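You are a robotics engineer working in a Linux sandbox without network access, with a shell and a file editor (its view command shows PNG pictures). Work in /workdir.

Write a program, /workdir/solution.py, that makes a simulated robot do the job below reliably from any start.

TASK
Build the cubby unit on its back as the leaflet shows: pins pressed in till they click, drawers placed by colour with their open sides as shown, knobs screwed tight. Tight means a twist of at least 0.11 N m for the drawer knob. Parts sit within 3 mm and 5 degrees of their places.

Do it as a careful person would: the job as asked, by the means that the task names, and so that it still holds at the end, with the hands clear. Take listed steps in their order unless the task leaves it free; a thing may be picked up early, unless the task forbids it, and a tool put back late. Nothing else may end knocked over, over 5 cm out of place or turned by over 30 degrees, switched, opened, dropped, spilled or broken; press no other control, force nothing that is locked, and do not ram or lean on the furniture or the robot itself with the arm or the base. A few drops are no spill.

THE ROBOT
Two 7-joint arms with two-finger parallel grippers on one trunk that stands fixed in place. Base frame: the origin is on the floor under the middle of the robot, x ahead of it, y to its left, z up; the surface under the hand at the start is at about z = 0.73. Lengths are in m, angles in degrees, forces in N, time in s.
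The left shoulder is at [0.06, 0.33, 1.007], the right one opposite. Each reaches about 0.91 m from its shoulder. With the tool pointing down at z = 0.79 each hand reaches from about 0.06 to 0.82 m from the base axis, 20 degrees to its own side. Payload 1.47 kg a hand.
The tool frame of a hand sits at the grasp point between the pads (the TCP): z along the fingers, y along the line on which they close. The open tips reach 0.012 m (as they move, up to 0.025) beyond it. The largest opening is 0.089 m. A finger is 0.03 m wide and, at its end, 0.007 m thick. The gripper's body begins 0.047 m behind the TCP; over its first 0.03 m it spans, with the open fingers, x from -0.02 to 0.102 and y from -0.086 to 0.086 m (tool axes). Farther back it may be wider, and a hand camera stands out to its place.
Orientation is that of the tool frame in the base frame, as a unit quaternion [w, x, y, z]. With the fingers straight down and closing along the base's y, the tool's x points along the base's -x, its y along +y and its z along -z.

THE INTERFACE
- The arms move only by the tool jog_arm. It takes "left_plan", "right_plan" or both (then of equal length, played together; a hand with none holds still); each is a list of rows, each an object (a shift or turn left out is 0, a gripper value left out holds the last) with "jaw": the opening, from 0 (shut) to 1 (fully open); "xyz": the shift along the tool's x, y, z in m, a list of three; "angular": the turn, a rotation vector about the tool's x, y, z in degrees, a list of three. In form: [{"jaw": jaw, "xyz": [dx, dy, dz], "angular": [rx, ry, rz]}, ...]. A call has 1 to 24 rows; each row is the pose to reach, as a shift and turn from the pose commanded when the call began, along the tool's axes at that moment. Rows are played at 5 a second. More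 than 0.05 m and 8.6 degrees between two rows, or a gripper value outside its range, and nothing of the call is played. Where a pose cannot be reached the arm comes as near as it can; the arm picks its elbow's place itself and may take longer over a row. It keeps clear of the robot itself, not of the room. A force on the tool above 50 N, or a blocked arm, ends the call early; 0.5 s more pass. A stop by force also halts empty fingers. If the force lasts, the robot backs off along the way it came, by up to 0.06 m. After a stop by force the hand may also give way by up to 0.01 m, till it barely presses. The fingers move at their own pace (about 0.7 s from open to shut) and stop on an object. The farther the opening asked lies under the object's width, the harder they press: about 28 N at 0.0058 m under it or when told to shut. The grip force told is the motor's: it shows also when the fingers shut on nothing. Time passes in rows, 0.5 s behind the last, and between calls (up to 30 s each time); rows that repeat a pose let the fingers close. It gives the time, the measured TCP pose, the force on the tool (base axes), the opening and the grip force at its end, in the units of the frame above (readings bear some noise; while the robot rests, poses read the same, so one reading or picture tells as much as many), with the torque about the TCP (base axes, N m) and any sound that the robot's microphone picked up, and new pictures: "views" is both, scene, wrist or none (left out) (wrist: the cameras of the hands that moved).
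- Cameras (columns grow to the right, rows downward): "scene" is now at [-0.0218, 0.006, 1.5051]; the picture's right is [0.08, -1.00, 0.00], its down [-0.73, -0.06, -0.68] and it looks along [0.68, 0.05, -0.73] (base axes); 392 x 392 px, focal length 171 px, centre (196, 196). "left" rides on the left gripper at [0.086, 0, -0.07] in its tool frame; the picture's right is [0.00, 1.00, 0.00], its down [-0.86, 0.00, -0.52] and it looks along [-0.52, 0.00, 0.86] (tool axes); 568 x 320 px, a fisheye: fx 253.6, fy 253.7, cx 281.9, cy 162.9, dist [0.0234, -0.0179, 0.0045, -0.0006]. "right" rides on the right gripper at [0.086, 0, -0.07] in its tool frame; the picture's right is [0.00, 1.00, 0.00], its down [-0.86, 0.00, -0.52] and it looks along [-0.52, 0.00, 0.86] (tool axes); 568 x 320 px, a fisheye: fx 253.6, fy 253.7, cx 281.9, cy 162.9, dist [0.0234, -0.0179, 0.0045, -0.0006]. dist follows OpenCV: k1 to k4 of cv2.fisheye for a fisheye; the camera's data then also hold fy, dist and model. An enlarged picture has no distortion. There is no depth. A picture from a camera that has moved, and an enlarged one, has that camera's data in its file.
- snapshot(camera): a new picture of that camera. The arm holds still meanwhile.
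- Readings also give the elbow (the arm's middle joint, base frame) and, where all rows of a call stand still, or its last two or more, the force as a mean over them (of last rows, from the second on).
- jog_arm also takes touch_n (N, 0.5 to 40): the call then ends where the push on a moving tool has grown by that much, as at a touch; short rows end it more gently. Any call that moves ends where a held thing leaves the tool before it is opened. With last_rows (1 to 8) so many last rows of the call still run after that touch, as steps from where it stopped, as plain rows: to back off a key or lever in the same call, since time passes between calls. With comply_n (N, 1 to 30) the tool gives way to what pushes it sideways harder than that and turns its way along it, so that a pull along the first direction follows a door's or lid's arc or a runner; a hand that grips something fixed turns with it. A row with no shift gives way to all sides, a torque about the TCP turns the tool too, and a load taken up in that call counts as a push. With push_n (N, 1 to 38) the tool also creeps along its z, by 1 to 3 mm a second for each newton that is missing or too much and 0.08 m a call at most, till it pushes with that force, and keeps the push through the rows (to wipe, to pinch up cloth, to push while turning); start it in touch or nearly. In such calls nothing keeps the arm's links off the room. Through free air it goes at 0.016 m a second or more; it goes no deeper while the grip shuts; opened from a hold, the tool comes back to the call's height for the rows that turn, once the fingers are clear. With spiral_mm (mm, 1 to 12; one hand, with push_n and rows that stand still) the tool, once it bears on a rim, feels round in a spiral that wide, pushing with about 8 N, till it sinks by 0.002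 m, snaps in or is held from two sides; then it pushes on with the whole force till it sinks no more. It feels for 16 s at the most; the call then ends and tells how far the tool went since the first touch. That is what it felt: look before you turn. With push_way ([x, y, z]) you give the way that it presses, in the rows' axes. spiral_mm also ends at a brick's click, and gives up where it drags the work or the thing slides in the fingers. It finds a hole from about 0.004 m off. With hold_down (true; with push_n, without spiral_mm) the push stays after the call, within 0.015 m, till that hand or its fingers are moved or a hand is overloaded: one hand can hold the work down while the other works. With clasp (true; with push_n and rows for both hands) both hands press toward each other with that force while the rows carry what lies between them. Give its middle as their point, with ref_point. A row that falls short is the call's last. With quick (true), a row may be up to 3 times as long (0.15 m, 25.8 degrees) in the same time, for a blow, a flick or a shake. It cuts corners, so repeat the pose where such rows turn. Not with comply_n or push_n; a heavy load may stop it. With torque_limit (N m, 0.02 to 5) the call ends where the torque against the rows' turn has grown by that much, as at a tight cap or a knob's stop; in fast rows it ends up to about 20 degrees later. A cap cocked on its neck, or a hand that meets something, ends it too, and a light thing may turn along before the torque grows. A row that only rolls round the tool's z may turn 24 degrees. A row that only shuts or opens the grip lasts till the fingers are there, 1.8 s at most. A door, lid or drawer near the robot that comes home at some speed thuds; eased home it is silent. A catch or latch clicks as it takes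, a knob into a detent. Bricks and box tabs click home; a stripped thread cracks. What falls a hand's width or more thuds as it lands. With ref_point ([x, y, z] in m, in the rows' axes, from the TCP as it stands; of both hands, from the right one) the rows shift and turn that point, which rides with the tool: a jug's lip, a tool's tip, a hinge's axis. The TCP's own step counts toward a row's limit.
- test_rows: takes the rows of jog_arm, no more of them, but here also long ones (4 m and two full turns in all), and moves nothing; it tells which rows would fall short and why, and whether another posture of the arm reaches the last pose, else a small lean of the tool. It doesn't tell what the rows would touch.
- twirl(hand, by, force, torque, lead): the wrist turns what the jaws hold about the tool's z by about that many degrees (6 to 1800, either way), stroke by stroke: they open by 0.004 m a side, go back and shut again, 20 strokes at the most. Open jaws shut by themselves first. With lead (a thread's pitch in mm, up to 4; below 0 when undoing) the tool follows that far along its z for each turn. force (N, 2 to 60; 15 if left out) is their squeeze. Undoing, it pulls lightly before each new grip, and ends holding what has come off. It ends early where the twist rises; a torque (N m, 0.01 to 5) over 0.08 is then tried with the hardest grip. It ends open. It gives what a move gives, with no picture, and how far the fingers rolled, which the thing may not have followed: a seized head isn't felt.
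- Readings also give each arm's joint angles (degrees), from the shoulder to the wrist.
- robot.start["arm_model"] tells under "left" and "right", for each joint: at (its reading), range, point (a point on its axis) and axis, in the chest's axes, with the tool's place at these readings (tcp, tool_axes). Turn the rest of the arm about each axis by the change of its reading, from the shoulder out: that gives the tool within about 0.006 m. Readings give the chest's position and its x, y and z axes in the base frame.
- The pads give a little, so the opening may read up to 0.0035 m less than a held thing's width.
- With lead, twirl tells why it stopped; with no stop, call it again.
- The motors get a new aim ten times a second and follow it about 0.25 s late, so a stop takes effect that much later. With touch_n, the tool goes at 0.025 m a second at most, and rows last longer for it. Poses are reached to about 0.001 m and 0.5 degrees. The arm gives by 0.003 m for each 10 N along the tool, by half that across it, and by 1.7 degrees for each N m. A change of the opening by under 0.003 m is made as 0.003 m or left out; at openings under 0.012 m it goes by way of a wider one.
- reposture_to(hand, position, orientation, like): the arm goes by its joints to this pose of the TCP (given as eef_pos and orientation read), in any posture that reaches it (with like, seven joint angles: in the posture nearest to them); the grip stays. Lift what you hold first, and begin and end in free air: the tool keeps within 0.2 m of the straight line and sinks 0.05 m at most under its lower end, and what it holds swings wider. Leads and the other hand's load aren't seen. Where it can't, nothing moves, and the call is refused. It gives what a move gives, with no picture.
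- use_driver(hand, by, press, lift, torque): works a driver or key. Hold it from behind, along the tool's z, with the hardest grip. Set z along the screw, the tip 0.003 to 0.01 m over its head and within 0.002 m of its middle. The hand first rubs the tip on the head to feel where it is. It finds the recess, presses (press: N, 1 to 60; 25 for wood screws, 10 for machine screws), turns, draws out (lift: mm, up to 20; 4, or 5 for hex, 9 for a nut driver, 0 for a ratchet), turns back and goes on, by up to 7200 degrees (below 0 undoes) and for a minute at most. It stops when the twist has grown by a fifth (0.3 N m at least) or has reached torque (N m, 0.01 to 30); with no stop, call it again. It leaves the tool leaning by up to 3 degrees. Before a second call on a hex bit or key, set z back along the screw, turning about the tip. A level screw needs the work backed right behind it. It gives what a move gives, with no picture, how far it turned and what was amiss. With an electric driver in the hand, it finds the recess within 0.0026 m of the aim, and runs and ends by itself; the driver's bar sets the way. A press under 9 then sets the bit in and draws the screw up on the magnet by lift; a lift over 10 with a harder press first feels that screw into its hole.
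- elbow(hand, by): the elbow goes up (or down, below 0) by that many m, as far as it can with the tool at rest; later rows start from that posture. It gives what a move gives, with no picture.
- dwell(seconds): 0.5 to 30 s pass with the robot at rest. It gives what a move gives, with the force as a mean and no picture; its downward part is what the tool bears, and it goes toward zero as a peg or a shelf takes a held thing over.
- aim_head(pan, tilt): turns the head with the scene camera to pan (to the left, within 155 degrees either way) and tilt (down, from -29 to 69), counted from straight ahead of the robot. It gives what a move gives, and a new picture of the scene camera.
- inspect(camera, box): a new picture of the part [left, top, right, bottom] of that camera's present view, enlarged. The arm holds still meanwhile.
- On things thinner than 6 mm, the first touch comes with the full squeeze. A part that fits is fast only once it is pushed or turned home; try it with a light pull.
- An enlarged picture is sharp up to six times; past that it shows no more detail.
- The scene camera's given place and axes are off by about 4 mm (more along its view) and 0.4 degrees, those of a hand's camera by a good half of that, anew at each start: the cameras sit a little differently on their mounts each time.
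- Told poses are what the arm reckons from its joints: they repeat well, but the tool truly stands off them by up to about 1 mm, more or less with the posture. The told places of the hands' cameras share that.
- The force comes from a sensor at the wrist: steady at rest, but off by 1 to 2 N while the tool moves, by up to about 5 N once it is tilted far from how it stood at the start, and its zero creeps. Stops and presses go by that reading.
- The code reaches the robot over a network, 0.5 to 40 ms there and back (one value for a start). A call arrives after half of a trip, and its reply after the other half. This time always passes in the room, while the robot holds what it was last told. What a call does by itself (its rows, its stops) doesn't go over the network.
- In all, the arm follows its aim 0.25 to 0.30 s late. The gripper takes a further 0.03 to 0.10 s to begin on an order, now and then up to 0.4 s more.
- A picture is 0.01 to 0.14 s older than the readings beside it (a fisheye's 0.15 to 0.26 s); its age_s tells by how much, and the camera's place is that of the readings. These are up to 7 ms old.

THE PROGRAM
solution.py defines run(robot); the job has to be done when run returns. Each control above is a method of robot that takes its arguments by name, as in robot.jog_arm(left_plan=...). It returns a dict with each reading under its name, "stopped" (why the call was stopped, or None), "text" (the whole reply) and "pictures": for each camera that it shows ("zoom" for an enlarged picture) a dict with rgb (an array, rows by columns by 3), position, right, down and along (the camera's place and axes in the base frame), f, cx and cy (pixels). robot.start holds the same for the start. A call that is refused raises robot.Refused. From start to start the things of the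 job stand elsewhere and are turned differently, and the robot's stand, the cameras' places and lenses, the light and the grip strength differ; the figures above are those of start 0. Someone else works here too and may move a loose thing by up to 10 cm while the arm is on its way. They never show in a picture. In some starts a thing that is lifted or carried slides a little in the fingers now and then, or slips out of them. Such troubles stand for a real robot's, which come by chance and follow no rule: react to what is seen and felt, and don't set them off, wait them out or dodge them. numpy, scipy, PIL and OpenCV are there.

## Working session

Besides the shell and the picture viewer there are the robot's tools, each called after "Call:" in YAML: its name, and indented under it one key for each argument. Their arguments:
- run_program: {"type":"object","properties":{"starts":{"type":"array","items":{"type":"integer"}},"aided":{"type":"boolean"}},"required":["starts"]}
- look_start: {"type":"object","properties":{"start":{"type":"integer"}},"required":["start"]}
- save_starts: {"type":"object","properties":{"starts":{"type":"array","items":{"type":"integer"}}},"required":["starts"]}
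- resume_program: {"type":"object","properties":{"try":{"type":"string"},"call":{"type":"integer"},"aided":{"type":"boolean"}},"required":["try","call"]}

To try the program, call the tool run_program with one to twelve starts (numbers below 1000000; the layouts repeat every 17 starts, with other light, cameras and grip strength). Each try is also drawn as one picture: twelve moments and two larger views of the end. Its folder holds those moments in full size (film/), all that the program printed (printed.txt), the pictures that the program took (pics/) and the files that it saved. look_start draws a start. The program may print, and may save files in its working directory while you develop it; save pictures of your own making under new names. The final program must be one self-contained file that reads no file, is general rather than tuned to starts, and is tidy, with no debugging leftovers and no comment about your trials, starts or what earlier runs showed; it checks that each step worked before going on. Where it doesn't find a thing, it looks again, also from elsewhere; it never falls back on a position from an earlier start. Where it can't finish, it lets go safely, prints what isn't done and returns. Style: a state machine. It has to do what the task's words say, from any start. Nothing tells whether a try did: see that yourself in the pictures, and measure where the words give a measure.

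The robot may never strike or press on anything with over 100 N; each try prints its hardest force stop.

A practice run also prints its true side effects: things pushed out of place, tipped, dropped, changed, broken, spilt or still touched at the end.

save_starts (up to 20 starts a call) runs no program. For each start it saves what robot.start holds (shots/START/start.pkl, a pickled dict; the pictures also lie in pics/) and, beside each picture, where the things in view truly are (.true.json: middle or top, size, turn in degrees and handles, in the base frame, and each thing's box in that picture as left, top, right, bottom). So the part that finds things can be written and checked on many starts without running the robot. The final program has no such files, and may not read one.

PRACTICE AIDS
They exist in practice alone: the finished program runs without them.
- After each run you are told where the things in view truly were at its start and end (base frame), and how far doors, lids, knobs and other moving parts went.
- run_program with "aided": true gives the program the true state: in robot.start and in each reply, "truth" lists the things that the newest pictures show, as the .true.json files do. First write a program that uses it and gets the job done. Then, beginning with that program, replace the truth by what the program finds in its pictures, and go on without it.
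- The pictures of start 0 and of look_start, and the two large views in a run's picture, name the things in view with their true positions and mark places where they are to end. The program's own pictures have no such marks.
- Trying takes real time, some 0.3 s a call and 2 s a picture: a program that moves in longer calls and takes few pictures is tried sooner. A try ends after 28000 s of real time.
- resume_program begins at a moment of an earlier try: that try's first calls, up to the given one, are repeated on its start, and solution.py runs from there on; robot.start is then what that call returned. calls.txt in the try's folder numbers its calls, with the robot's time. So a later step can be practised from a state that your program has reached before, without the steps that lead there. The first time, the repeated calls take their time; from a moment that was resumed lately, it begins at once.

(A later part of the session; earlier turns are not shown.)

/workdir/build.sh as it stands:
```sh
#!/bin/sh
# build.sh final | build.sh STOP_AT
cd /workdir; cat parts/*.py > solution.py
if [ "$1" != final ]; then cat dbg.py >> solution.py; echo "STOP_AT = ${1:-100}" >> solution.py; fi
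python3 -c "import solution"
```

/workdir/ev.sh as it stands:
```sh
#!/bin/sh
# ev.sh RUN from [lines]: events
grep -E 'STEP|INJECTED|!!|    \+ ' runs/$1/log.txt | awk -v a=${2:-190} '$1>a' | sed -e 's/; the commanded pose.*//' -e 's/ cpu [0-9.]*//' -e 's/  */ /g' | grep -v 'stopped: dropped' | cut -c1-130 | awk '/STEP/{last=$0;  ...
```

Call:
run_program:
  starts: [60,61,62,63,64,65,66,67,68,69,70,71]
  aided: true

```text
start 60: the program ran to its end; ended at 1574 s after 726 calls; force stops 0; side effects: none; picture: runs/032_start60/film.png
truly, at the start (base frame, m): side panel middle [0.34, 0.17, 0.781], turned 0.0 degrees; side panel middle [0.4, 0.17, 0.781], turned 0.0 degrees; shelf board middle [0.46, 0.2, 0.777], turned -90.0 degrees; shelf board middle [0.52, 0.2, 0.777], turned -90.0 degrees; shelf board middle [0.58, 0.2, 0.777], turned -90.0 degrees; divider middle [0.33, -0.005, 0.781], turned 0.0 degrees; divider middle [0.33, -0.1, 0.781], turned 0.0 degrees; divider middle [0.33, -0.195, 0.781], turned 0.0 degrees; small red drawer middle [0.584, -0.435, 0.786], turned 150.0 degrees; small yellow drawer middle [0.479, -0.477, 0.786], turned -66.0 degrees; small blue drawer middle [0.57, -0.315, 0.786], turned -100.0 degrees; small green drawer middle [0.48, -0.315, 0.786], turned -82.0 degrees; drawer knob middle [0.395, -0.295, 0.753], turned -90.0 degrees; locking pin middle [0.302, -0.265, 0.766], turned -56.0 degrees; drawer knob middle [0.395, -0.351, 0.753], turned -90.0 degrees; locking pin middle [0.271, -0.353, 0.766], turned 10.0 degrees
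truly, at the end (base frame, m): side panel middle [0.491, 0.001, 0.785], turned 90.0 degrees; side panel middle [0.49, -0.199, 0.785], turned -90.0 degrees; shelf board middle [0.555, -0.099, 0.789], turned -90.0 degrees; shelf board middle [0.426, -0.099, 0.789], turned 90.0 degrees; shelf board middle [0.49, -0.099, 0.789], turned 90.0 degrees; divider middle [0.523, -0.066, 0.785], turned 90.0 degrees; divider middle [0.458, -0.132, 0.785], turned -90.0 degrees; divider middle [0.523, -0.133, 0.785], turned -90.0 degrees; small red drawer middle [0.522, -0.032, 0.798], turned -91.0 degrees; small yellow drawer middle [0.523, -0.099, 0.798], turned -90.0 degrees; small blue drawer middle [0.522, -0.166, 0.798], turned -90.0 degrees; small green drawer middle [0.458, -0.165, 0.798], turned -90.0 degrees; drawer knob middle [0.522, -0.032, 0.845], turned 119.0 degrees; locking pin middle [0.427, 0.001, 0.812], turned 4.0 degrees; drawer knob middle [0.522, -0.166, 0.845], turned 120.0 degrees; locking pin middle [0.554, -0.199, 0.812], turned -21.0 degrees
done 20 troubles 2

start 61: the program ran to its end; ended at 1627 s after 716 calls; force stops 0; side effects: none; picture: runs/032_start61/film.png
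truly, at the start (base frame, m): side panel middle [0.44, 0.22, 0.781], turned 0.0 degrees; side panel middle [0.5, 0.22, 0.781], turned 0.0 degrees; shelf board middle [0.56, 0.25, 0.777], turned -90.0 degrees; shelf board middle [0.62, 0.25, 0.777], turned -90.0 degrees; shelf board middle [0.68, 0.25, 0.777], turned -90.0 degrees; divider middle [0.43, 0.045, 0.781], turned 0.0 degrees; divider middle [0.43, -0.05, 0.781], turned 0.0 degrees; divider middle [0.43, -0.145, 0.781], turned 0.0 degrees; small red drawer middle [0.677, -0.384, 0.786], turned 18.0 degrees; small yellow drawer middle [0.562, -0.394, 0.786], turned 83.0 degrees; small blue drawer middle [0.706, -0.232, 0.786], turned 16.0 degrees; small green drawer middle [0.549, -0.257, 0.786], turned 177.0 degrees; drawer knob middle [0.469, -0.163, 0.753], turned -62.0 degrees; locking pin middle [0.399, -0.153, 0.766], turned -155.0 degrees; drawer knob middle [0.47, -0.32, 0.753], turned -93.0 degrees; locking pin middle [0.408, -0.287, 0.766], turned 24.0 degrees
truly, at the end (base frame, m): side panel middle [0.591, -0.149, 0.785], turned -90.0 degrees; side panel middle [0.59, 0.051, 0.785], turned 90.0 degrees; shelf board middle [0.526, -0.049, 0.789], turned 90.0 degrees; shelf board middle [0.655, -0.049, 0.789], turned -90.0 degrees; shelf board middle [0.59, -0.049, 0.789], turned -90.0 degrees; divider middle [0.558, -0.082, 0.785], turned -90.0 degrees; divider middle [0.622, -0.016, 0.785], turned -90.0 degrees; divider middle [0.622, -0.083, 0.785], turned -91.0 degrees; small red drawer middle [0.622, 0.018, 0.798], turned -92.0 degrees; small yellow drawer middle [0.622, -0.049, 0.798], turned -90.0 degrees; small blue drawer middle [0.623, -0.116, 0.798], turned -90.0 degrees;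 small green drawer middle [0.558, -0.116, 0.798], turned -89.0 degrees; drawer knob middle [0.622, 0.018, 0.845], turned 58.0 degrees; locking pin middle [0.526, 0.051, 0.812], turned -155.0 degrees; drawer knob middle [0.622, -0.049, 0.845], turned -99.0 degrees; locking pin middle [0.527, -0.149, 0.812], turned 24.0 degrees
done 20 troubles 0

start 62: the program ran to its end; ended at 1669 s after 767 calls; force stops 0; side effects: none; picture: runs/032_start62/film.png
truly, at the start (base frame, m): side panel middle [0.44, 0.27, 0.781], turned 0.0 degrees; side panel middle [0.5, 0.27, 0.781], turned 0.0 degrees; shelf board middle [0.56, 0.3, 0.777], turned -90.0 degrees; shelf board middle [0.62, 0.3, 0.777], turned -90.0 degrees; shelf board middle [0.68, 0.3, 0.777], turned -90.0 degrees; divider middle [0.43, 0.095, 0.781], turned 0.0 degrees; divider middle [0.43, 0.0, 0.781], turned 0.0 degrees; divider middle [0.43, -0.095, 0.781], turned 0.0 degrees; small red drawer middle [0.799, -0.304, 0.756], turned -123.0 degrees; small yellow drawer middle [0.567, -0.305, 0.786], turned 106.0 degrees; small blue drawer middle [0.634, -0.172, 0.786], turned -70.0 degrees; small green drawer middle [0.553, -0.218, 0.786], turned -106.0 degrees; drawer knob middle [0.495, -0.195, 0.753], turned -90.0 degrees; locking pin middle [0.457, -0.183, 0.766], turned -157.0 degrees; drawer knob middle [0.495, -0.251, 0.753], turned -90.0 degrees; locking pin middle [0.43, -0.243, 0.77], turned -90.0 degrees
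truly, at the end (base frame, m): side panel middle [0.591, 0.101, 0.785], turned 90.0 degrees; side panel middle [0.591, -0.099, 0.785], turned -90.0 degrees; shelf board middle [0.527, 0.001, 0.789], turned 90.0 degrees; shelf board middle [0.591, 0.001, 0.789], turned -90.0 degrees; shelf board middle [0.655, 0.002, 0.789], turned 90.0 degrees; divider middle [0.559, -0.032, 0.785], turned 89.0 degrees; divider middle [0.623, 0.034, 0.785], turned 90.0 degrees; divider middle [0.623, -0.033, 0.785], turned -91.0 degrees; small red drawer middle [0.623, 0.068, 0.798], turned -89.0 degrees; small yellow drawer middle [0.623, 0.001, 0.798], turned -89.0 degrees; small blue drawer middle [0.623, -0.066, 0.798], turned -89.0 degrees; small green drawer middle [0.559, -0.066, 0.798], turned -90.0 degrees; drawer knob middle [0.623, 0.068, 0.845], turned -88.0 degrees; locking pin middle [0.527, -0.099, 0.812], turned -156.0 degrees; drawer knob middle [0.623, 0.001, 0.845], turned -89.0 degrees; locking pin middle [0.655, -0.099, 0.812], turned -150.0 degrees
done 20 troubles 2

start 63: the program ran to its end; ended at 1525 s after 676 calls; force stops 0; side effects: none; picture: runs/032_start63/film.png
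truly, at the start (base frame, m): side panel middle [0.39, 0.22, 0.781], turned 0.0 degrees; side panel middle [0.45, 0.22, 0.781], turned 0.0 degrees; shelf board middle [0.51, 0.25, 0.777], turned -90.0 degrees; shelf board middle [0.57, 0.25, 0.777], turned -90.0 degrees; shelf board middle [0.63, 0.25, 0.777], turned -90.0 degrees; divider middle [0.38, 0.045, 0.781], turned 0.0 degrees; divider middle [0.38, -0.05, 0.781], turned 0.0 degrees; divider middle [0.38, -0.145, 0.781], turned 0.0 degrees; small red drawer middle [0.603, -0.363, 0.786], turned -178.0 degrees; small yellow drawer middle [0.53, -0.355, 0.786], turned -95.0 degrees; small blue drawer middle [0.619, -0.214, 0.786], turned 2.0 degrees; small green drawer middle [0.536, -0.244, 0.786], turned -146.0 degrees; drawer knob middle [0.445, -0.245, 0.753], turned -90.0 degrees; locking pin middle [0.428, -0.175, 0.766], turned 177.0 degrees; drawer knob middle [0.459, -0.283, 0.753], turned 83.0 degrees; locking pin middle [0.344, -0.303, 0.766], turned -121.0 degrees
truly, at the end (base frame, m): side panel middle [0.54, -0.15, 0.785], turned -90.0 degrees; side panel middle [0.54, 0.05, 0.785], turned 90.0 degrees; shelf board middle [0.54, -0.05, 0.789], turned 90.0 degrees; shelf board middle [0.476, -0.05, 0.789], turned -90.0 degrees; shelf board middle [0.604, -0.05, 0.789], turned 90.0 degrees; divider middle [0.572, -0.017, 0.785], turned 89.0 degrees; divider middle [0.508, -0.083, 0.785], turned -90.0 degrees; divider middle [0.572, -0.083, 0.785], turned -90.0 degrees; small red drawer middle [0.572, 0.016, 0.798], turned -89.0 degrees; small yellow drawer middle [0.572, -0.05, 0.798], turned -91.0 degrees; small blue drawer middle [0.572, -0.116, 0.798], turned -91.0 degrees; small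 green drawer middle [0.508, -0.117, 0.798], turned -89.0 degrees; drawer knob middle [0.572, 0.016, 0.845], turned -86.0 degrees; locking pin middle [0.604, -0.15, 0.812], turned -94.0 degrees; drawer knob middle [0.572, -0.05, 0.845], turned 84.0 degrees; locking pin middle [0.476, 0.05, 0.812], turned -31.0 degrees
done 20 troubles 0

start 64: the program ran to its end; ended at 1514 s after 724 calls; force stops 0; side effects: none; picture: runs/032_start64/film.png
truly, at the start (base frame, m): side panel middle [0.44, 0.22, 0.781], turned 0.0 degrees; side panel middle [0.5, 0.22, 0.781], turned 0.0 degrees; shelf board middle [0.56, 0.25, 0.777], turned -90.0 degrees; shelf board middle [0.62, 0.25, 0.777], turned -90.0 degrees; shelf board middle [0.68, 0.25, 0.777], turned -90.0 degrees; divider middle [0.43, 0.045, 0.781], turned 0.0 degrees; divider middle [0.43, -0.05, 0.781], turned 0.0 degrees; divider middle [0.43, -0.145, 0.781], turned 0.0 degrees; small red drawer middle [0.655, -0.372, 0.786], turned 7.0 degrees; small yellow drawer middle [0.58, -0.355, 0.786], turned -95.0 degrees; small blue drawer middle [0.691, -0.259, 0.786], turned 119.0 degrees; small green drawer middle [0.58, -0.265, 0.786], turned -82.0 degrees; drawer knob middle [0.508, -0.216, 0.753], turned -75.0 degrees; locking pin middle [0.446, -0.212, 0.766], turned 99.0 degrees; drawer knob middle [0.516, -0.303, 0.753], turned 0.0 degrees; locking pin middle [0.364, -0.273, 0.766], turned -1.0 degrees
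truly, at the end (base frame, m): side panel middle [0.59, -0.149, 0.785], turned -90.0 degrees; side panel middle [0.591, 0.051, 0.785], turned 90.0 degrees; shelf board middle [0.655, -0.049, 0.789], turned -90.0 degrees; shelf board middle [0.526, -0.049, 0.789], turned -90.0 degrees; shelf board middle [0.59, -0.049, 0.789], turned -90.0 degrees; divider middle [0.623, -0.083, 0.785], turned -91.0 degrees; divider middle [0.558, -0.082, 0.785], turned -91.0 degrees; divider middle [0.623, -0.016, 0.785], turned -91.0 degrees; small red drawer middle [0.623, 0.017, 0.798], turned -90.0 degrees; small yellow drawer middle [0.622, -0.049, 0.798], turned -89.0 degrees; small blue drawer middle [0.622, -0.116, 0.798], turned -90.0 degrees; small green drawer middle [0.558, -0.115, 0.798], turned -90.0 degrees; drawer knob middle [0.623, 0.017, 0.845], turned 138.0 degrees; locking pin middle [0.526, -0.149, 0.812], turned 100.0 degrees; drawer knob middle [0.622, -0.049, 0.845], turned 31.0 degrees; locking pin middle [0.654, -0.149, 0.812], turned 28.0 degrees
done 20 troubles 1

start 65: the program ran to its end; ended at 1605 s after 766 calls; force stops 0; side effects: none; picture: runs/032_start65/film.png
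truly, at the start (base frame, m): side panel middle [0.44, 0.22, 0.781], turned 0.0 degrees; side panel middle [0.5, 0.22, 0.781], turned 0.0 degrees; shelf board middle [0.56, 0.25, 0.777], turned -90.0 degrees; shelf board middle [0.62, 0.25, 0.777], turned -90.0 degrees; shelf board middle [0.68, 0.25, 0.777], turned -90.0 degrees; divider middle [0.43, 0.045, 0.781], turned 0.0 degrees; divider middle [0.43, -0.05, 0.781], turned 0.0 degrees; divider middle [0.43, -0.145, 0.781], turned 0.0 degrees; small red drawer middle [0.784, -0.398, 0.756], turned -28.0 degrees; small yellow drawer middle [0.564, -0.345, 0.786], turned -130.0 degrees; small blue drawer middle [0.656, -0.257, 0.786], turned -127.0 degrees; small green drawer middle [0.577, -0.234, 0.786], turned 4.0 degrees; drawer knob middle [0.462, -0.255, 0.753], turned 58.0 degrees; locking pin middle [0.397, -0.214, 0.766], turned -99.0 degrees; drawer knob middle [0.495, -0.301, 0.753], turned -90.0 degrees; locking pin middle [0.383, -0.3, 0.766], turned 2.0 degrees
truly, at the end (base frame, m): side panel middle [0.59, 0.051, 0.785], turned 90.0 degrees; side panel middle [0.59, -0.149, 0.785], turned -90.0 degrees; shelf board middle [0.654, -0.049, 0.789], turned 90.0 degrees; shelf board middle [0.59, -0.049, 0.789], turned -90.0 degrees; shelf board middle [0.526, -0.049, 0.789], turned 90.0 degrees; divider middle [0.622, -0.083, 0.785], turned -90.0 degrees; divider middle [0.558, -0.082, 0.785], turned -90.0 degrees; divider middle [0.622, -0.016, 0.785], turned -90.0 degrees; small red drawer middle [0.622, 0.017, 0.798], turned -89.0 degrees; small yellow drawer middle [0.622, -0.049, 0.798], turned -90.0 degrees; small blue drawer middle [0.622, -0.116, 0.798], turned -89.0 degrees; small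 green drawer middle [0.558, -0.115, 0.798], turned -89.0 degrees; drawer knob middle [0.622, 0.017, 0.845], turned 153.0 degrees; locking pin middle [0.526, 0.051, 0.812], turned -102.0 degrees; drawer knob middle [0.622, -0.049, 0.845], turned -94.0 degrees; locking pin middle [0.654, -0.149, 0.812], turned 92.0 degrees
done 20 troubles 1

start 66: the program ran to its end; ended at 1598 s after 734 calls; force stops 0; side effects: none; picture: runs/032_start66/film.png
truly, at the start (base frame, m): side panel middle [0.44, 0.22, 0.781], turned 0.0 degrees; side panel middle [0.5, 0.22, 0.781], turned 0.0 degrees; shelf board middle [0.56, 0.25, 0.777], turned -90.0 degrees; shelf board middle [0.62, 0.25, 0.777], turned -90.0 degrees; shelf board middle [0.68, 0.25, 0.777], turned -90.0 degrees; divider middle [0.43, 0.045, 0.781], turned 0.0 degrees; divider middle [0.43, -0.05, 0.781], turned 0.0 degrees; divider middle [0.43, -0.145, 0.781], turned 0.0 degrees; small red drawer middle [0.716, -0.364, 0.786], turned 179.0 degrees; small yellow drawer middle [0.59, -0.397, 0.786], turned 14.0 degrees; small blue drawer middle [0.678, -0.251, 0.786], turned -2.0 degrees; small green drawer middle [0.558, -0.255, 0.786], turned 102.0 degrees; drawer knob middle [0.495, -0.245, 0.753], turned -90.0 degrees; locking pin middle [0.385, -0.233, 0.766], turned -46.0 degrees; drawer knob middle [0.495, -0.301, 0.753], turned -90.0 degrees; locking pin middle [0.378, -0.294, 0.766], turned -54.0 degrees
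truly, at the end (base frame, m): side panel middle [0.59, -0.149, 0.785], turned -90.0 degrees; side panel middle [0.591, 0.051, 0.785], turned 90.0 degrees; shelf board middle [0.527, -0.049, 0.789], turned 90.0 degrees; shelf board middle [0.59, -0.049, 0.789], turned 90.0 degrees; shelf board middle [0.655, -0.049, 0.789], turned -90.0 degrees; divider middle [0.623, -0.083, 0.785], turned -90.0 degrees; divider middle [0.558, -0.082, 0.785], turned -90.0 degrees; divider middle [0.623, -0.016, 0.785], turned -90.0 degrees; small red drawer middle [0.623, 0.018, 0.798], turned -91.0 degrees; small yellow drawer middle [0.623, -0.05, 0.798], turned -90.0 degrees; small blue drawer middle [0.623, -0.116, 0.798], turned -89.0 degrees; small green drawer middle [0.558, -0.115, 0.798], turned -89.0 degrees; drawer knob middle [0.623, -0.05, 0.845], turned -90.0 degrees; locking pin middle [0.655, 0.051, 0.812], turned 14.0 degrees; drawer knob middle [0.623, 0.018, 0.845], turned 150.0 degrees; locking pin middle [0.654, -0.149, 0.812], turned -53.0 degrees
done 20 troubles 1

start 67: the program ran to its end; ended at 1537 s after 711 calls; force stops 0; side effects: none; picture: runs/032_start67/film.png
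truly, at the start (base frame, m): side panel middle [0.44, 0.32, 0.781], turned 0.0 degrees; side panel middle [0.5, 0.32, 0.781], turned 0.0 degrees; shelf board middle [0.56, 0.35, 0.777], turned -90.0 degrees; shelf board middle [0.62, 0.35, 0.777], turned -90.0 degrees; shelf board middle [0.68, 0.35, 0.777], turned -90.0 degrees; divider middle [0.43, 0.145, 0.781], turned 0.0 degrees; divider middle [0.43, 0.05, 0.781], turned 0.0 degrees; divider middle [0.43, -0.045, 0.781], turned 0.0 degrees; small red drawer middle [0.715, -0.285, 0.786], turned 30.0 degrees; small yellow drawer middle [0.576, -0.284, 0.786], turned -34.0 degrees; small blue drawer middle [0.67, -0.165, 0.786], turned -100.0 degrees; small green drawer middle [0.58, -0.165, 0.786], turned -82.0 degrees; drawer knob middle [0.495, -0.145, 0.753], turned -90.0 degrees; locking pin middle [0.397, -0.101, 0.766], turned 69.0 degrees; drawer knob middle [0.495, -0.201, 0.753], turned -90.0 degrees; locking pin middle [0.374, -0.174, 0.766], turned 92.0 degrees
truly, at the end (base frame, m): side panel middle [0.59, -0.05, 0.785], turned 90.0 degrees; side panel middle [0.591, 0.151, 0.785], turned 90.0 degrees; shelf board middle [0.527, 0.051, 0.789], turned 90.0 degrees; shelf board middle [0.59, 0.051, 0.789], turned -90.0 degrees; shelf board middle [0.655, 0.051, 0.789], turned 90.0 degrees; divider middle [0.558, 0.017, 0.785], turned 90.0 degrees; divider middle [0.623, 0.017, 0.785], turned 90.0 degrees; divider middle [0.623, 0.083, 0.785], turned 90.0 degrees; small red drawer middle [0.623, 0.117, 0.798], turned -88.0 degrees; small yellow drawer middle [0.622, 0.05, 0.798], turned -90.0 degrees; small blue drawer middle [0.623, -0.017, 0.798], turned -90.0 degrees; small green drawer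 middle [0.558, -0.016, 0.798], turned -89.0 degrees; drawer knob middle [0.623, 0.117, 0.845], turned -88.0 degrees; locking pin middle [0.654, -0.05, 0.812], turned 37.0 degrees; drawer knob middle [0.622, 0.05, 0.845], turned -90.0 degrees; locking pin middle [0.655, 0.151, 0.812], turned 152.0 degrees
done 20 troubles 0

start 68: the program ran to its end; ended at 1635 s after 737 calls; force stops 0; side effects: none; picture: runs/032_start68/film.png
truly, at the start (base frame, m): side panel middle [0.44, 0.27, 0.781], turned 0.0 degrees; side panel middle [0.5, 0.27, 0.781], turned 0.0 degrees; shelf board middle [0.56, 0.3, 0.777], turned -90.0 degrees; shelf board middle [0.62, 0.3, 0.777], turned -90.0 degrees; shelf board middle [0.68, 0.3, 0.777], turned -90.0 degrees; divider middle [0.43, 0.095, 0.781], turned 0.0 degrees; divider middle [0.43, 0.0, 0.781], turned 0.0 degrees; divider middle [0.43, -0.095, 0.781], turned 0.0 degrees; small red drawer middle [0.805, -0.258, 0.756], turned 91.0 degrees; small yellow drawer middle [0.58, -0.305, 0.786], turned -95.0 degrees; small blue drawer middle [0.627, -0.192, 0.786], turned 92.0 degrees; small green drawer middle [0.553, -0.22, 0.786], turned -68.0 degrees; drawer knob middle [0.495, -0.195, 0.753], turned -90.0 degrees; locking pin middle [0.443, -0.156, 0.766], turned -131.0 degrees; drawer knob middle [0.495, -0.251, 0.753], turned -90.0 degrees; locking pin middle [0.399, -0.24, 0.766], turned -117.0 degrees
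truly, at the end (base frame, m): side panel middle [0.59, -0.099, 0.785], turned -90.0 degrees; side panel middle [0.59, 0.101, 0.785], turned 90.0 degrees; shelf board middle [0.526, 0.001, 0.789], turned 90.0 degrees; shelf board middle [0.59, 0.001, 0.789], turned -90.0 degrees; shelf board middle [0.655, 0.001, 0.789], turned 90.0 degrees; divider middle [0.558, -0.032, 0.785], turned 89.0 degrees; divider middle [0.622, -0.033, 0.785], turned -91.0 degrees; divider middle [0.622, 0.034, 0.785], turned 90.0 degrees; small red drawer middle [0.622, 0.068, 0.798], turned -88.0 degrees; small yellow drawer middle [0.622, 0.001, 0.798], turned -91.0 degrees; small blue drawer middle [0.622, -0.065, 0.798], turned -91.0 degrees; small green drawer middle [0.558, -0.065, 0.798], turned -91.0 degrees; drawer knob middle [0.622, 0.068, 0.845], turned -88.0 degrees; locking pin middle [0.654, 0.101, 0.812], turned -132.0 degrees; drawer knob middle [0.622, 0.001, 0.845], turned -90.0 degrees; locking pin middle [0.526, 0.101, 0.812], turned -86.0 degrees
done 20 troubles 0

start 69: the program ran to its end; ended at 1500 s after 734 calls; force stops 1, the hardest at 50 N; side effects: none; picture: runs/032_start69/film.png
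truly, at the start (base frame, m): side panel middle [0.39, 0.22, 0.781], turned 0.0 degrees; side panel middle [0.45, 0.22, 0.781], turned 0.0 degrees; shelf board middle [0.51, 0.25, 0.777], turned -90.0 degrees; shelf board middle [0.57, 0.25, 0.777], turned -90.0 degrees; shelf board middle [0.63, 0.25, 0.777], turned -90.0 degrees; divider middle [0.38, 0.045, 0.781], turned 0.0 degrees; divider middle [0.38, -0.05, 0.781], turned 0.0 degrees; divider middle [0.38, -0.145, 0.781], turned 0.0 degrees; small red drawer middle [0.657, -0.341, 0.786], turned -72.0 degrees; small yellow drawer middle [0.53, -0.355, 0.786], turned -95.0 degrees; small blue drawer middle [0.62, -0.265, 0.786], turned -100.0 degrees; small green drawer middle [0.536, -0.246, 0.786], turned -109.0 degrees; drawer knob middle [0.414, -0.243, 0.753], turned -16.0 degrees; locking pin middle [0.36, -0.233, 0.763], turned 78.0 degrees; drawer knob middle [0.409, -0.307, 0.753], turned -5.0 degrees; locking pin middle [0.314, -0.279, 0.766], turned 24.0 degrees
truly, at the end (base frame, m): side panel middle [0.541, 0.052, 0.785], turned 90.0 degrees; side panel middle [0.541, -0.149, 0.785], turned -90.0 degrees; shelf board middle [0.54, -0.048, 0.789], turned 90.0 degrees; shelf board middle [0.605, -0.048, 0.789], turned 90.0 degrees; shelf board middle [0.477, -0.048, 0.789], turned -90.0 degrees; divider middle [0.573, -0.083, 0.785], turned -90.0 degrees; divider middle [0.508, -0.082, 0.785], turned -90.0 degrees; divider middle [0.572, -0.016, 0.785], turned -90.0 degrees; small red drawer middle [0.573, 0.018, 0.798], turned -90.0 degrees; small yellow drawer middle [0.573, -0.049, 0.798], turned -90.0 degrees; small blue drawer middle [0.573, -0.115, 0.798], turned -91.0 degrees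; small green drawer middle [0.509, -0.115, 0.798], turned -90.0 degrees; drawer knob middle [0.573, -0.049, 0.845], turned 44.0 degrees; locking pin middle [0.477, -0.149, 0.812], turned 170.0 degrees; drawer knob middle [0.573, 0.018, 0.845], turned 55.0 degrees; locking pin middle [0.605, 0.052, 0.812], turned 174.0 degrees
done 20 troubles 1

start 70: the program ran to its end; ended at 1604 s after 751 calls; force stops 0; side effects: none; picture: runs/032_start70/film.png
truly, at the start (base frame, m): side panel middle [0.44, 0.27, 0.781], turned 0.0 degrees; side panel middle [0.5, 0.27, 0.781], turned 0.0 degrees; shelf board middle [0.56, 0.3, 0.777], turned -90.0 degrees; shelf board middle [0.62, 0.3, 0.777], turned -90.0 degrees; shelf board middle [0.68, 0.3, 0.777], turned -90.0 degrees; divider middle [0.43, 0.095, 0.781], turned 0.0 degrees; divider middle [0.43, 0.0, 0.781], turned 0.0 degrees; divider middle [0.43, -0.095, 0.781], turned 0.0 degrees; small red drawer middle [0.712, -0.313, 0.786], turned -153.0 degrees; small yellow drawer middle [0.623, -0.355, 0.786], turned -95.0 degrees; small blue drawer middle [0.682, -0.203, 0.786], turned 171.0 degrees; small green drawer middle [0.594, -0.248, 0.786], turned 83.0 degrees; drawer knob middle [0.495, -0.195, 0.753], turned -90.0 degrees; locking pin middle [0.418, -0.159, 0.766], turned -5.0 degrees; drawer knob middle [0.495, -0.251, 0.753], turned -90.0 degrees; locking pin middle [0.455, -0.25, 0.766], turned 37.0 degrees
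truly, at the end (base frame, m): side panel middle [0.591, 0.101, 0.785], turned 90.0 degrees; side panel middle [0.591, -0.099, 0.785], turned 90.0 degrees; shelf board middle [0.655, 0.001, 0.789], turned 90.0 degrees; shelf board middle [0.527, 0.001, 0.789], turned -90.0 degrees; shelf board middle [0.59, 0.001, 0.789], turned 90.0 degrees; divider middle [0.623, -0.033, 0.785], turned -90.0 degrees; divider middle [0.623, 0.034, 0.785], turned 90.0 degrees; divider middle [0.558, -0.032, 0.785], turned -90.0 degrees; small red drawer middle [0.623, 0.067, 0.798], turned -89.0 degrees; small yellow drawer middle [0.623, 0.0, 0.798], turned -90.0 degrees; small blue drawer middle [0.623, -0.066, 0.798], turned -89.0 degrees; small green drawer middle [0.558, -0.066, 0.798], turned -89.0 degrees; drawer knob middle [0.623, 0.067, 0.845], turned -89.0 degrees; locking pin middle [0.527, 0.101, 0.812], turned -5.0 degrees; drawer knob middle [0.623, 0.0, 0.845], turned 90.0 degrees; locking pin middle [0.527, -0.099, 0.812], turned 37.0 degrees
done 20 troubles 1

start 71: the program ran to its end; ended at 1504 s after 699 calls; force stops 0; side effects: none; picture: runs/032_start71/film.png
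truly, at the start (base frame, m): side panel middle [0.44, 0.22, 0.781], turned 0.0 degrees; side panel middle [0.5, 0.22, 0.781], turned 0.0 degrees; shelf board middle [0.56, 0.25, 0.777], turned -90.0 degrees; shelf board middle [0.62, 0.25, 0.777], turned -90.0 degrees; shelf board middle [0.68, 0.25, 0.777], turned -90.0 degrees; divider middle [0.43, 0.045, 0.781], turned 0.0 degrees; divider middle [0.43, -0.05, 0.781], turned 0.0 degrees; divider middle [0.43, -0.145, 0.781], turned 0.0 degrees; small red drawer middle [0.694, -0.385, 0.786], turned 94.0 degrees; small yellow drawer middle [0.58, -0.355, 0.786], turned -95.0 degrees; small blue drawer middle [0.653, -0.261, 0.786], turned -21.0 degrees; small green drawer middle [0.551, -0.269, 0.786], turned -172.0 degrees; drawer knob middle [0.495, -0.245, 0.753], turned -90.0 degrees; locking pin middle [0.385, -0.165, 0.766], turned 123.0 degrees; drawer knob middle [0.473, -0.302, 0.753], turned 162.0 degrees; locking pin middle [0.396, -0.309, 0.766], turned -47.0 degrees
truly, at the end (base frame, m): side panel middle [0.591, -0.15, 0.785], turned -90.0 degrees; side panel middle [0.59, 0.05, 0.785], turned 90.0 degrees; shelf board middle [0.655, -0.05, 0.789], turned -90.0 degrees; shelf board middle [0.59, -0.05, 0.789], turned -90.0 degrees; shelf board middle [0.526, -0.05, 0.789], turned -90.0 degrees; divider middle [0.623, -0.017, 0.785], turned -90.0 degrees; divider middle [0.623, -0.083, 0.785], turned -90.0 degrees; divider middle [0.558, -0.083, 0.785], turned -90.0 degrees; small red drawer middle [0.622, 0.016, 0.798], turned -89.0 degrees; small yellow drawer middle [0.623, -0.05, 0.798], turned -91.0 degrees; small blue drawer middle [0.622, -0.117, 0.798], turned -88.0 degrees; small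 green drawer middle [0.558, -0.117, 0.798], turned -90.0 degrees; drawer knob middle [0.558, -0.117, 0.845], turned 0.0 degrees; locking pin middle [0.654, 0.05, 0.812], turned 153.0 degrees; drawer knob middle [0.622, -0.117, 0.845], turned -135.0 degrees; locking pin middle [0.526, 0.05, 0.812], turned -17.0 degrees
done 20 troubles 1
```

```bash
cd /workdir; for s in 60 62 64 65 66 69 70 71; do echo "== $s"; ./ev.sh 032_start$s 0 200 | grep -B1 '!!' | grep -v -E '^--|is built| \+ ' ; done; grep -n -i -B6 -A6 'force on the tool\|50 N\|above' runs/032_start69/log.txt | cut -c1-220 | head -40
```

```text
== 60
 629.8 STEP 12 green drawer right [ -11.1 -215. 67.9] y-82 t0.0 lean 0 roll 6 g [0. 0. 8.7] w53 FIT 1.0
 639.9 !! PICK: the fingers met something on their way
 781.8 STEP 16 knob right [ -52.7 -311.1 9.9] y0 t0.0 lean 0 roll -108 g [ 0. 0. 14.9] w24 FIT 0.2
 802.7 !! FIT: the right hand was stopped: stopped in row 19 (right hand): the held thing left the tool
1356.8 STEP 19 knob right [ -95.4 -195.3 9.8] y0 t0.0 lean 0 roll 114 g [ 0. 0. 14.9] w24 FIT 0.2
== 62
 760.8 STEP 15 red drawer right [ 243.2 -304.4 2.8] y90 t90.0 lean 15 roll -2 g [ 0. 34.6 -76.7] w53 SET_DOWN 19.2
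 784.9 !! SET_DOWN: the right hand was stopped: stopped in row 19 (right hand): the held thing left the tool
 808.7 STEP 15 red drawer left [-163.8 226.4 14.3] y-39 t90.0 lean 60 roll -108 g [-27.3 0. 10.1] w50 FIT 4.0
 824.1 !! PICK: the fingers missed the red drawer
1462.9 STEP 19 knob left [ -95. -195.7 9.9] y0 t0.0 lean 0 roll 20 g [ 0. 0. 14.9] w24 FIT 0.2
== 64
 665.8 STEP 13 blue drawer right [ 99.8 -208.6 67.9] y119 t0.0 lean 0 roll -66 g [-18. 0. 12.6] w50 FIT 1.3
 679.5 !! PICK: the fingers missed the blue drawer
1318.8 STEP 19 knob right [ -82.9 -165.6 9.8] y-0 t0.0 lean 0 roll -104 g [ 0. 0. 14.9] w24 FIT 1.3
== 65
 329.0 STEP 4 shelf board left [ 89.1 300. 57.9] y90 t0.0 lean 0 roll -83 g [ 0. 0. -15.1] w12 FIT 0.0
 344.4 !! PICK: the left hand was stopped: stopped in row 3 (left hand): the held thing left the tool
1411.4 STEP 19 knob right [-127.9 -205.5 10.1] y0 t0.1 lean 0 roll -11 g [0. 0. 8.9] w24 FIT 1.8
== 66
1000.5 STEP 17 knob right [ -67.6 -313.1 9.9] y0 t0.0 lean 0 roll -26 g [ 0. 0. 14.9] w24 FIT 0.2
1012.4 !! PICK: the fingers missed the knob
1381.8 STEP 19 knob right [ -94.9 -251.3 9.9] y0 t0.0 lean 0 roll 86 g [ 0. 0. 14.9] w24 FIT 1.3
== 69
 698.0 STEP 14 yellow drawer right [ -12.3 -305.3 67.9] y-95 t0.0 lean 0 roll -2 g [0. 0. 8.7] w53 FIT 1.6
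 704.5 !! PICK: the yellow drawer is not where it was
1294.7 STEP 19 knob right [-132.7 -257.9 10. ] y-0 t0.0 lean 0 roll -4 g [10. -0. 14.9] w24 FIT 0.2
== 70
 670.5 STEP 12 green drawer right [ 2.8 -248.3 68.1] y82 t0.0 lean 0 roll -104 g [-18. 0. 12.6] w50 FIT 0.8
 685.9 !! PICK: the right hand was stopped: stopped in row 3 (right hand): the held thing left the tool
1366.5 STEP 19 knob left [ -95.7 -194.8 10.2] y0 t0.0 lean 0 roll -40 g [ 0. 0. 14.9] w24 FIT 0.2
== 71
1098.1 STEP 18 knob right [-121.7 -311.7 9.5] y-0 t0.0 lean 0 roll 4 g [ 0. 0. 14.9] w24 FIT 0.2
1110.3 !! PICK: the fingers missed the knob
1303.8 STEP 19 knob right [-109.2 -392.4 9.5] y-1 t0.0 lean 0 roll -105 g [ 0. 0. 14.9] w24 FIT 1.3
123- 471.3   align [-0.3  0.5] 0.02 aside [-0.2  1.3 -0.6] eye [120. 284. 266.]
124- 471.3   confirm locking pin [77, 78] True 0.46>0.54 d [ 0.9  0.1 -0.6] rot 1.6 [-62.4  99.5 153.9] y-0 t1.6 
125- 471.3   confirm shelf board [77, 78] True 0.54>0.56 d [ 0.1  0.2 -0. ] rot 0.0 [-63.9  -0.   70. ] y90 t0.0 ERR[ 0.1  1.8 -0. ] ty-90.0 tt0
126- 476.0    #332 jog_arm {'touch_n': 7} stopped in row 10 (right hand): touch [] tcp [-65.8 100.  117.3] w16.0
127- 478.1 FASTEN #334
128- 485.8    #339 jog_arm {'touch_n': 28} stopped in row 16 (right hand): touch [] tcp [-61.3 101.1 120.2] w0.0
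129: 489.9    #341 jog_arm {'touch_n': 36} stopped in row 15 (right hand): the force on the tool passed its limit at 50 N (the readings are from after the stop) ['heard: snap'] tcp [-61.6 102.3 106.8] w5.6
130- 491.8   align [ 1.  -0.6] -0.11 aside [ 0.9 -0.2  0.1] eye [-569.   36.  740.]
131- 491.8   confirm locking pin [79, 80] True 0.49>0.49 d [-0.2  0.1 -0.1] rot 0.2 [-63.9 100.1  81.9] y-0 t0.2 
132- 491.8 STEP 8 locking pin right [-169.  -184.5   28.5] y-5 t33.2 lean 3 roll -21 g [-10.5   0.   12.2] w16 FIT 2.2 cpu 1.2
133- 491.8 PICK #345
134- 496.0   confirm locking pin [81] True 0.55>0.59 d [-0.   0.3  0. ] rot 0.5 [-169.  -184.2   28.5] y-4 t33.1 ERR[2.2 0.2 0.7] ty77.0 tt35
135- 503.4   leg FIT [ -64.1 -100.    96. ] y90 t0.0 2.2
```

```bash
cd /workdir && for d in runs/0[12]*_start* runs/032*; do [ -f $d/log.txt ] || continue; grep -q INJECTED $d/log.txt && continue; awk -v d=${d#runs/} '/ STEP /{s=$3" "$4" "$5} /!!.*(held thing left|no longer held)/{print d, s, "|", $3, $9,$10,$11,$12}' $d/log.txt; done | cut -c1-110; ls -d runs/0[12]*_start* runs/032* | wc -l
```

```text
014_start4 0 side panel | FIT: get there: stopped in
014_start9 0 side panel | FIT: get there: stopped in
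015_start5 4 shelf board | PICK: get there: stopped in
019_start29 3 shelf board | PICK: get there: stopped in
019_start29 15 red drawer | PICK: get there: stopped in
021_start20 2 shelf board | PICK: get there: stopped in
021_start30 15 red drawer | FIT: get there: stopped in
021_start31 3 shelf board | FIT: get there: stopped in
021_start31 12 green drawer | SET_DOWN: get there: stopped in
021_start32 3 shelf board | PICK: get there: stopped in
021_start34 12 green drawer | PICK: get there: stopped in
026_start43 3 shelf board | PICK: stopped in row 3
026_start43 10 divider right | FIT: stopped in row 8
026_start44 0 side panel | PICK: stopped in row 3
026_start49 4 shelf board | PICK: stopped in row 3
032_start60 16 knob right | FIT: stopped in row 19
032_start62 15 red drawer | SET_DOWN: stopped in row 19
032_start65 4 shelf board | PICK: stopped in row 3
032_start70 12 green drawer | PICK: stopped in row 3
101
```

```bash
cd /workdir && ./build.sh 16; echo "DROPS = {'panel':.5,'board':.55,'divider':.4,'drawer':.5}; MAX_TROUBLES = 34; SEED = 3" >> solution.py
```

```text
(no output)
```

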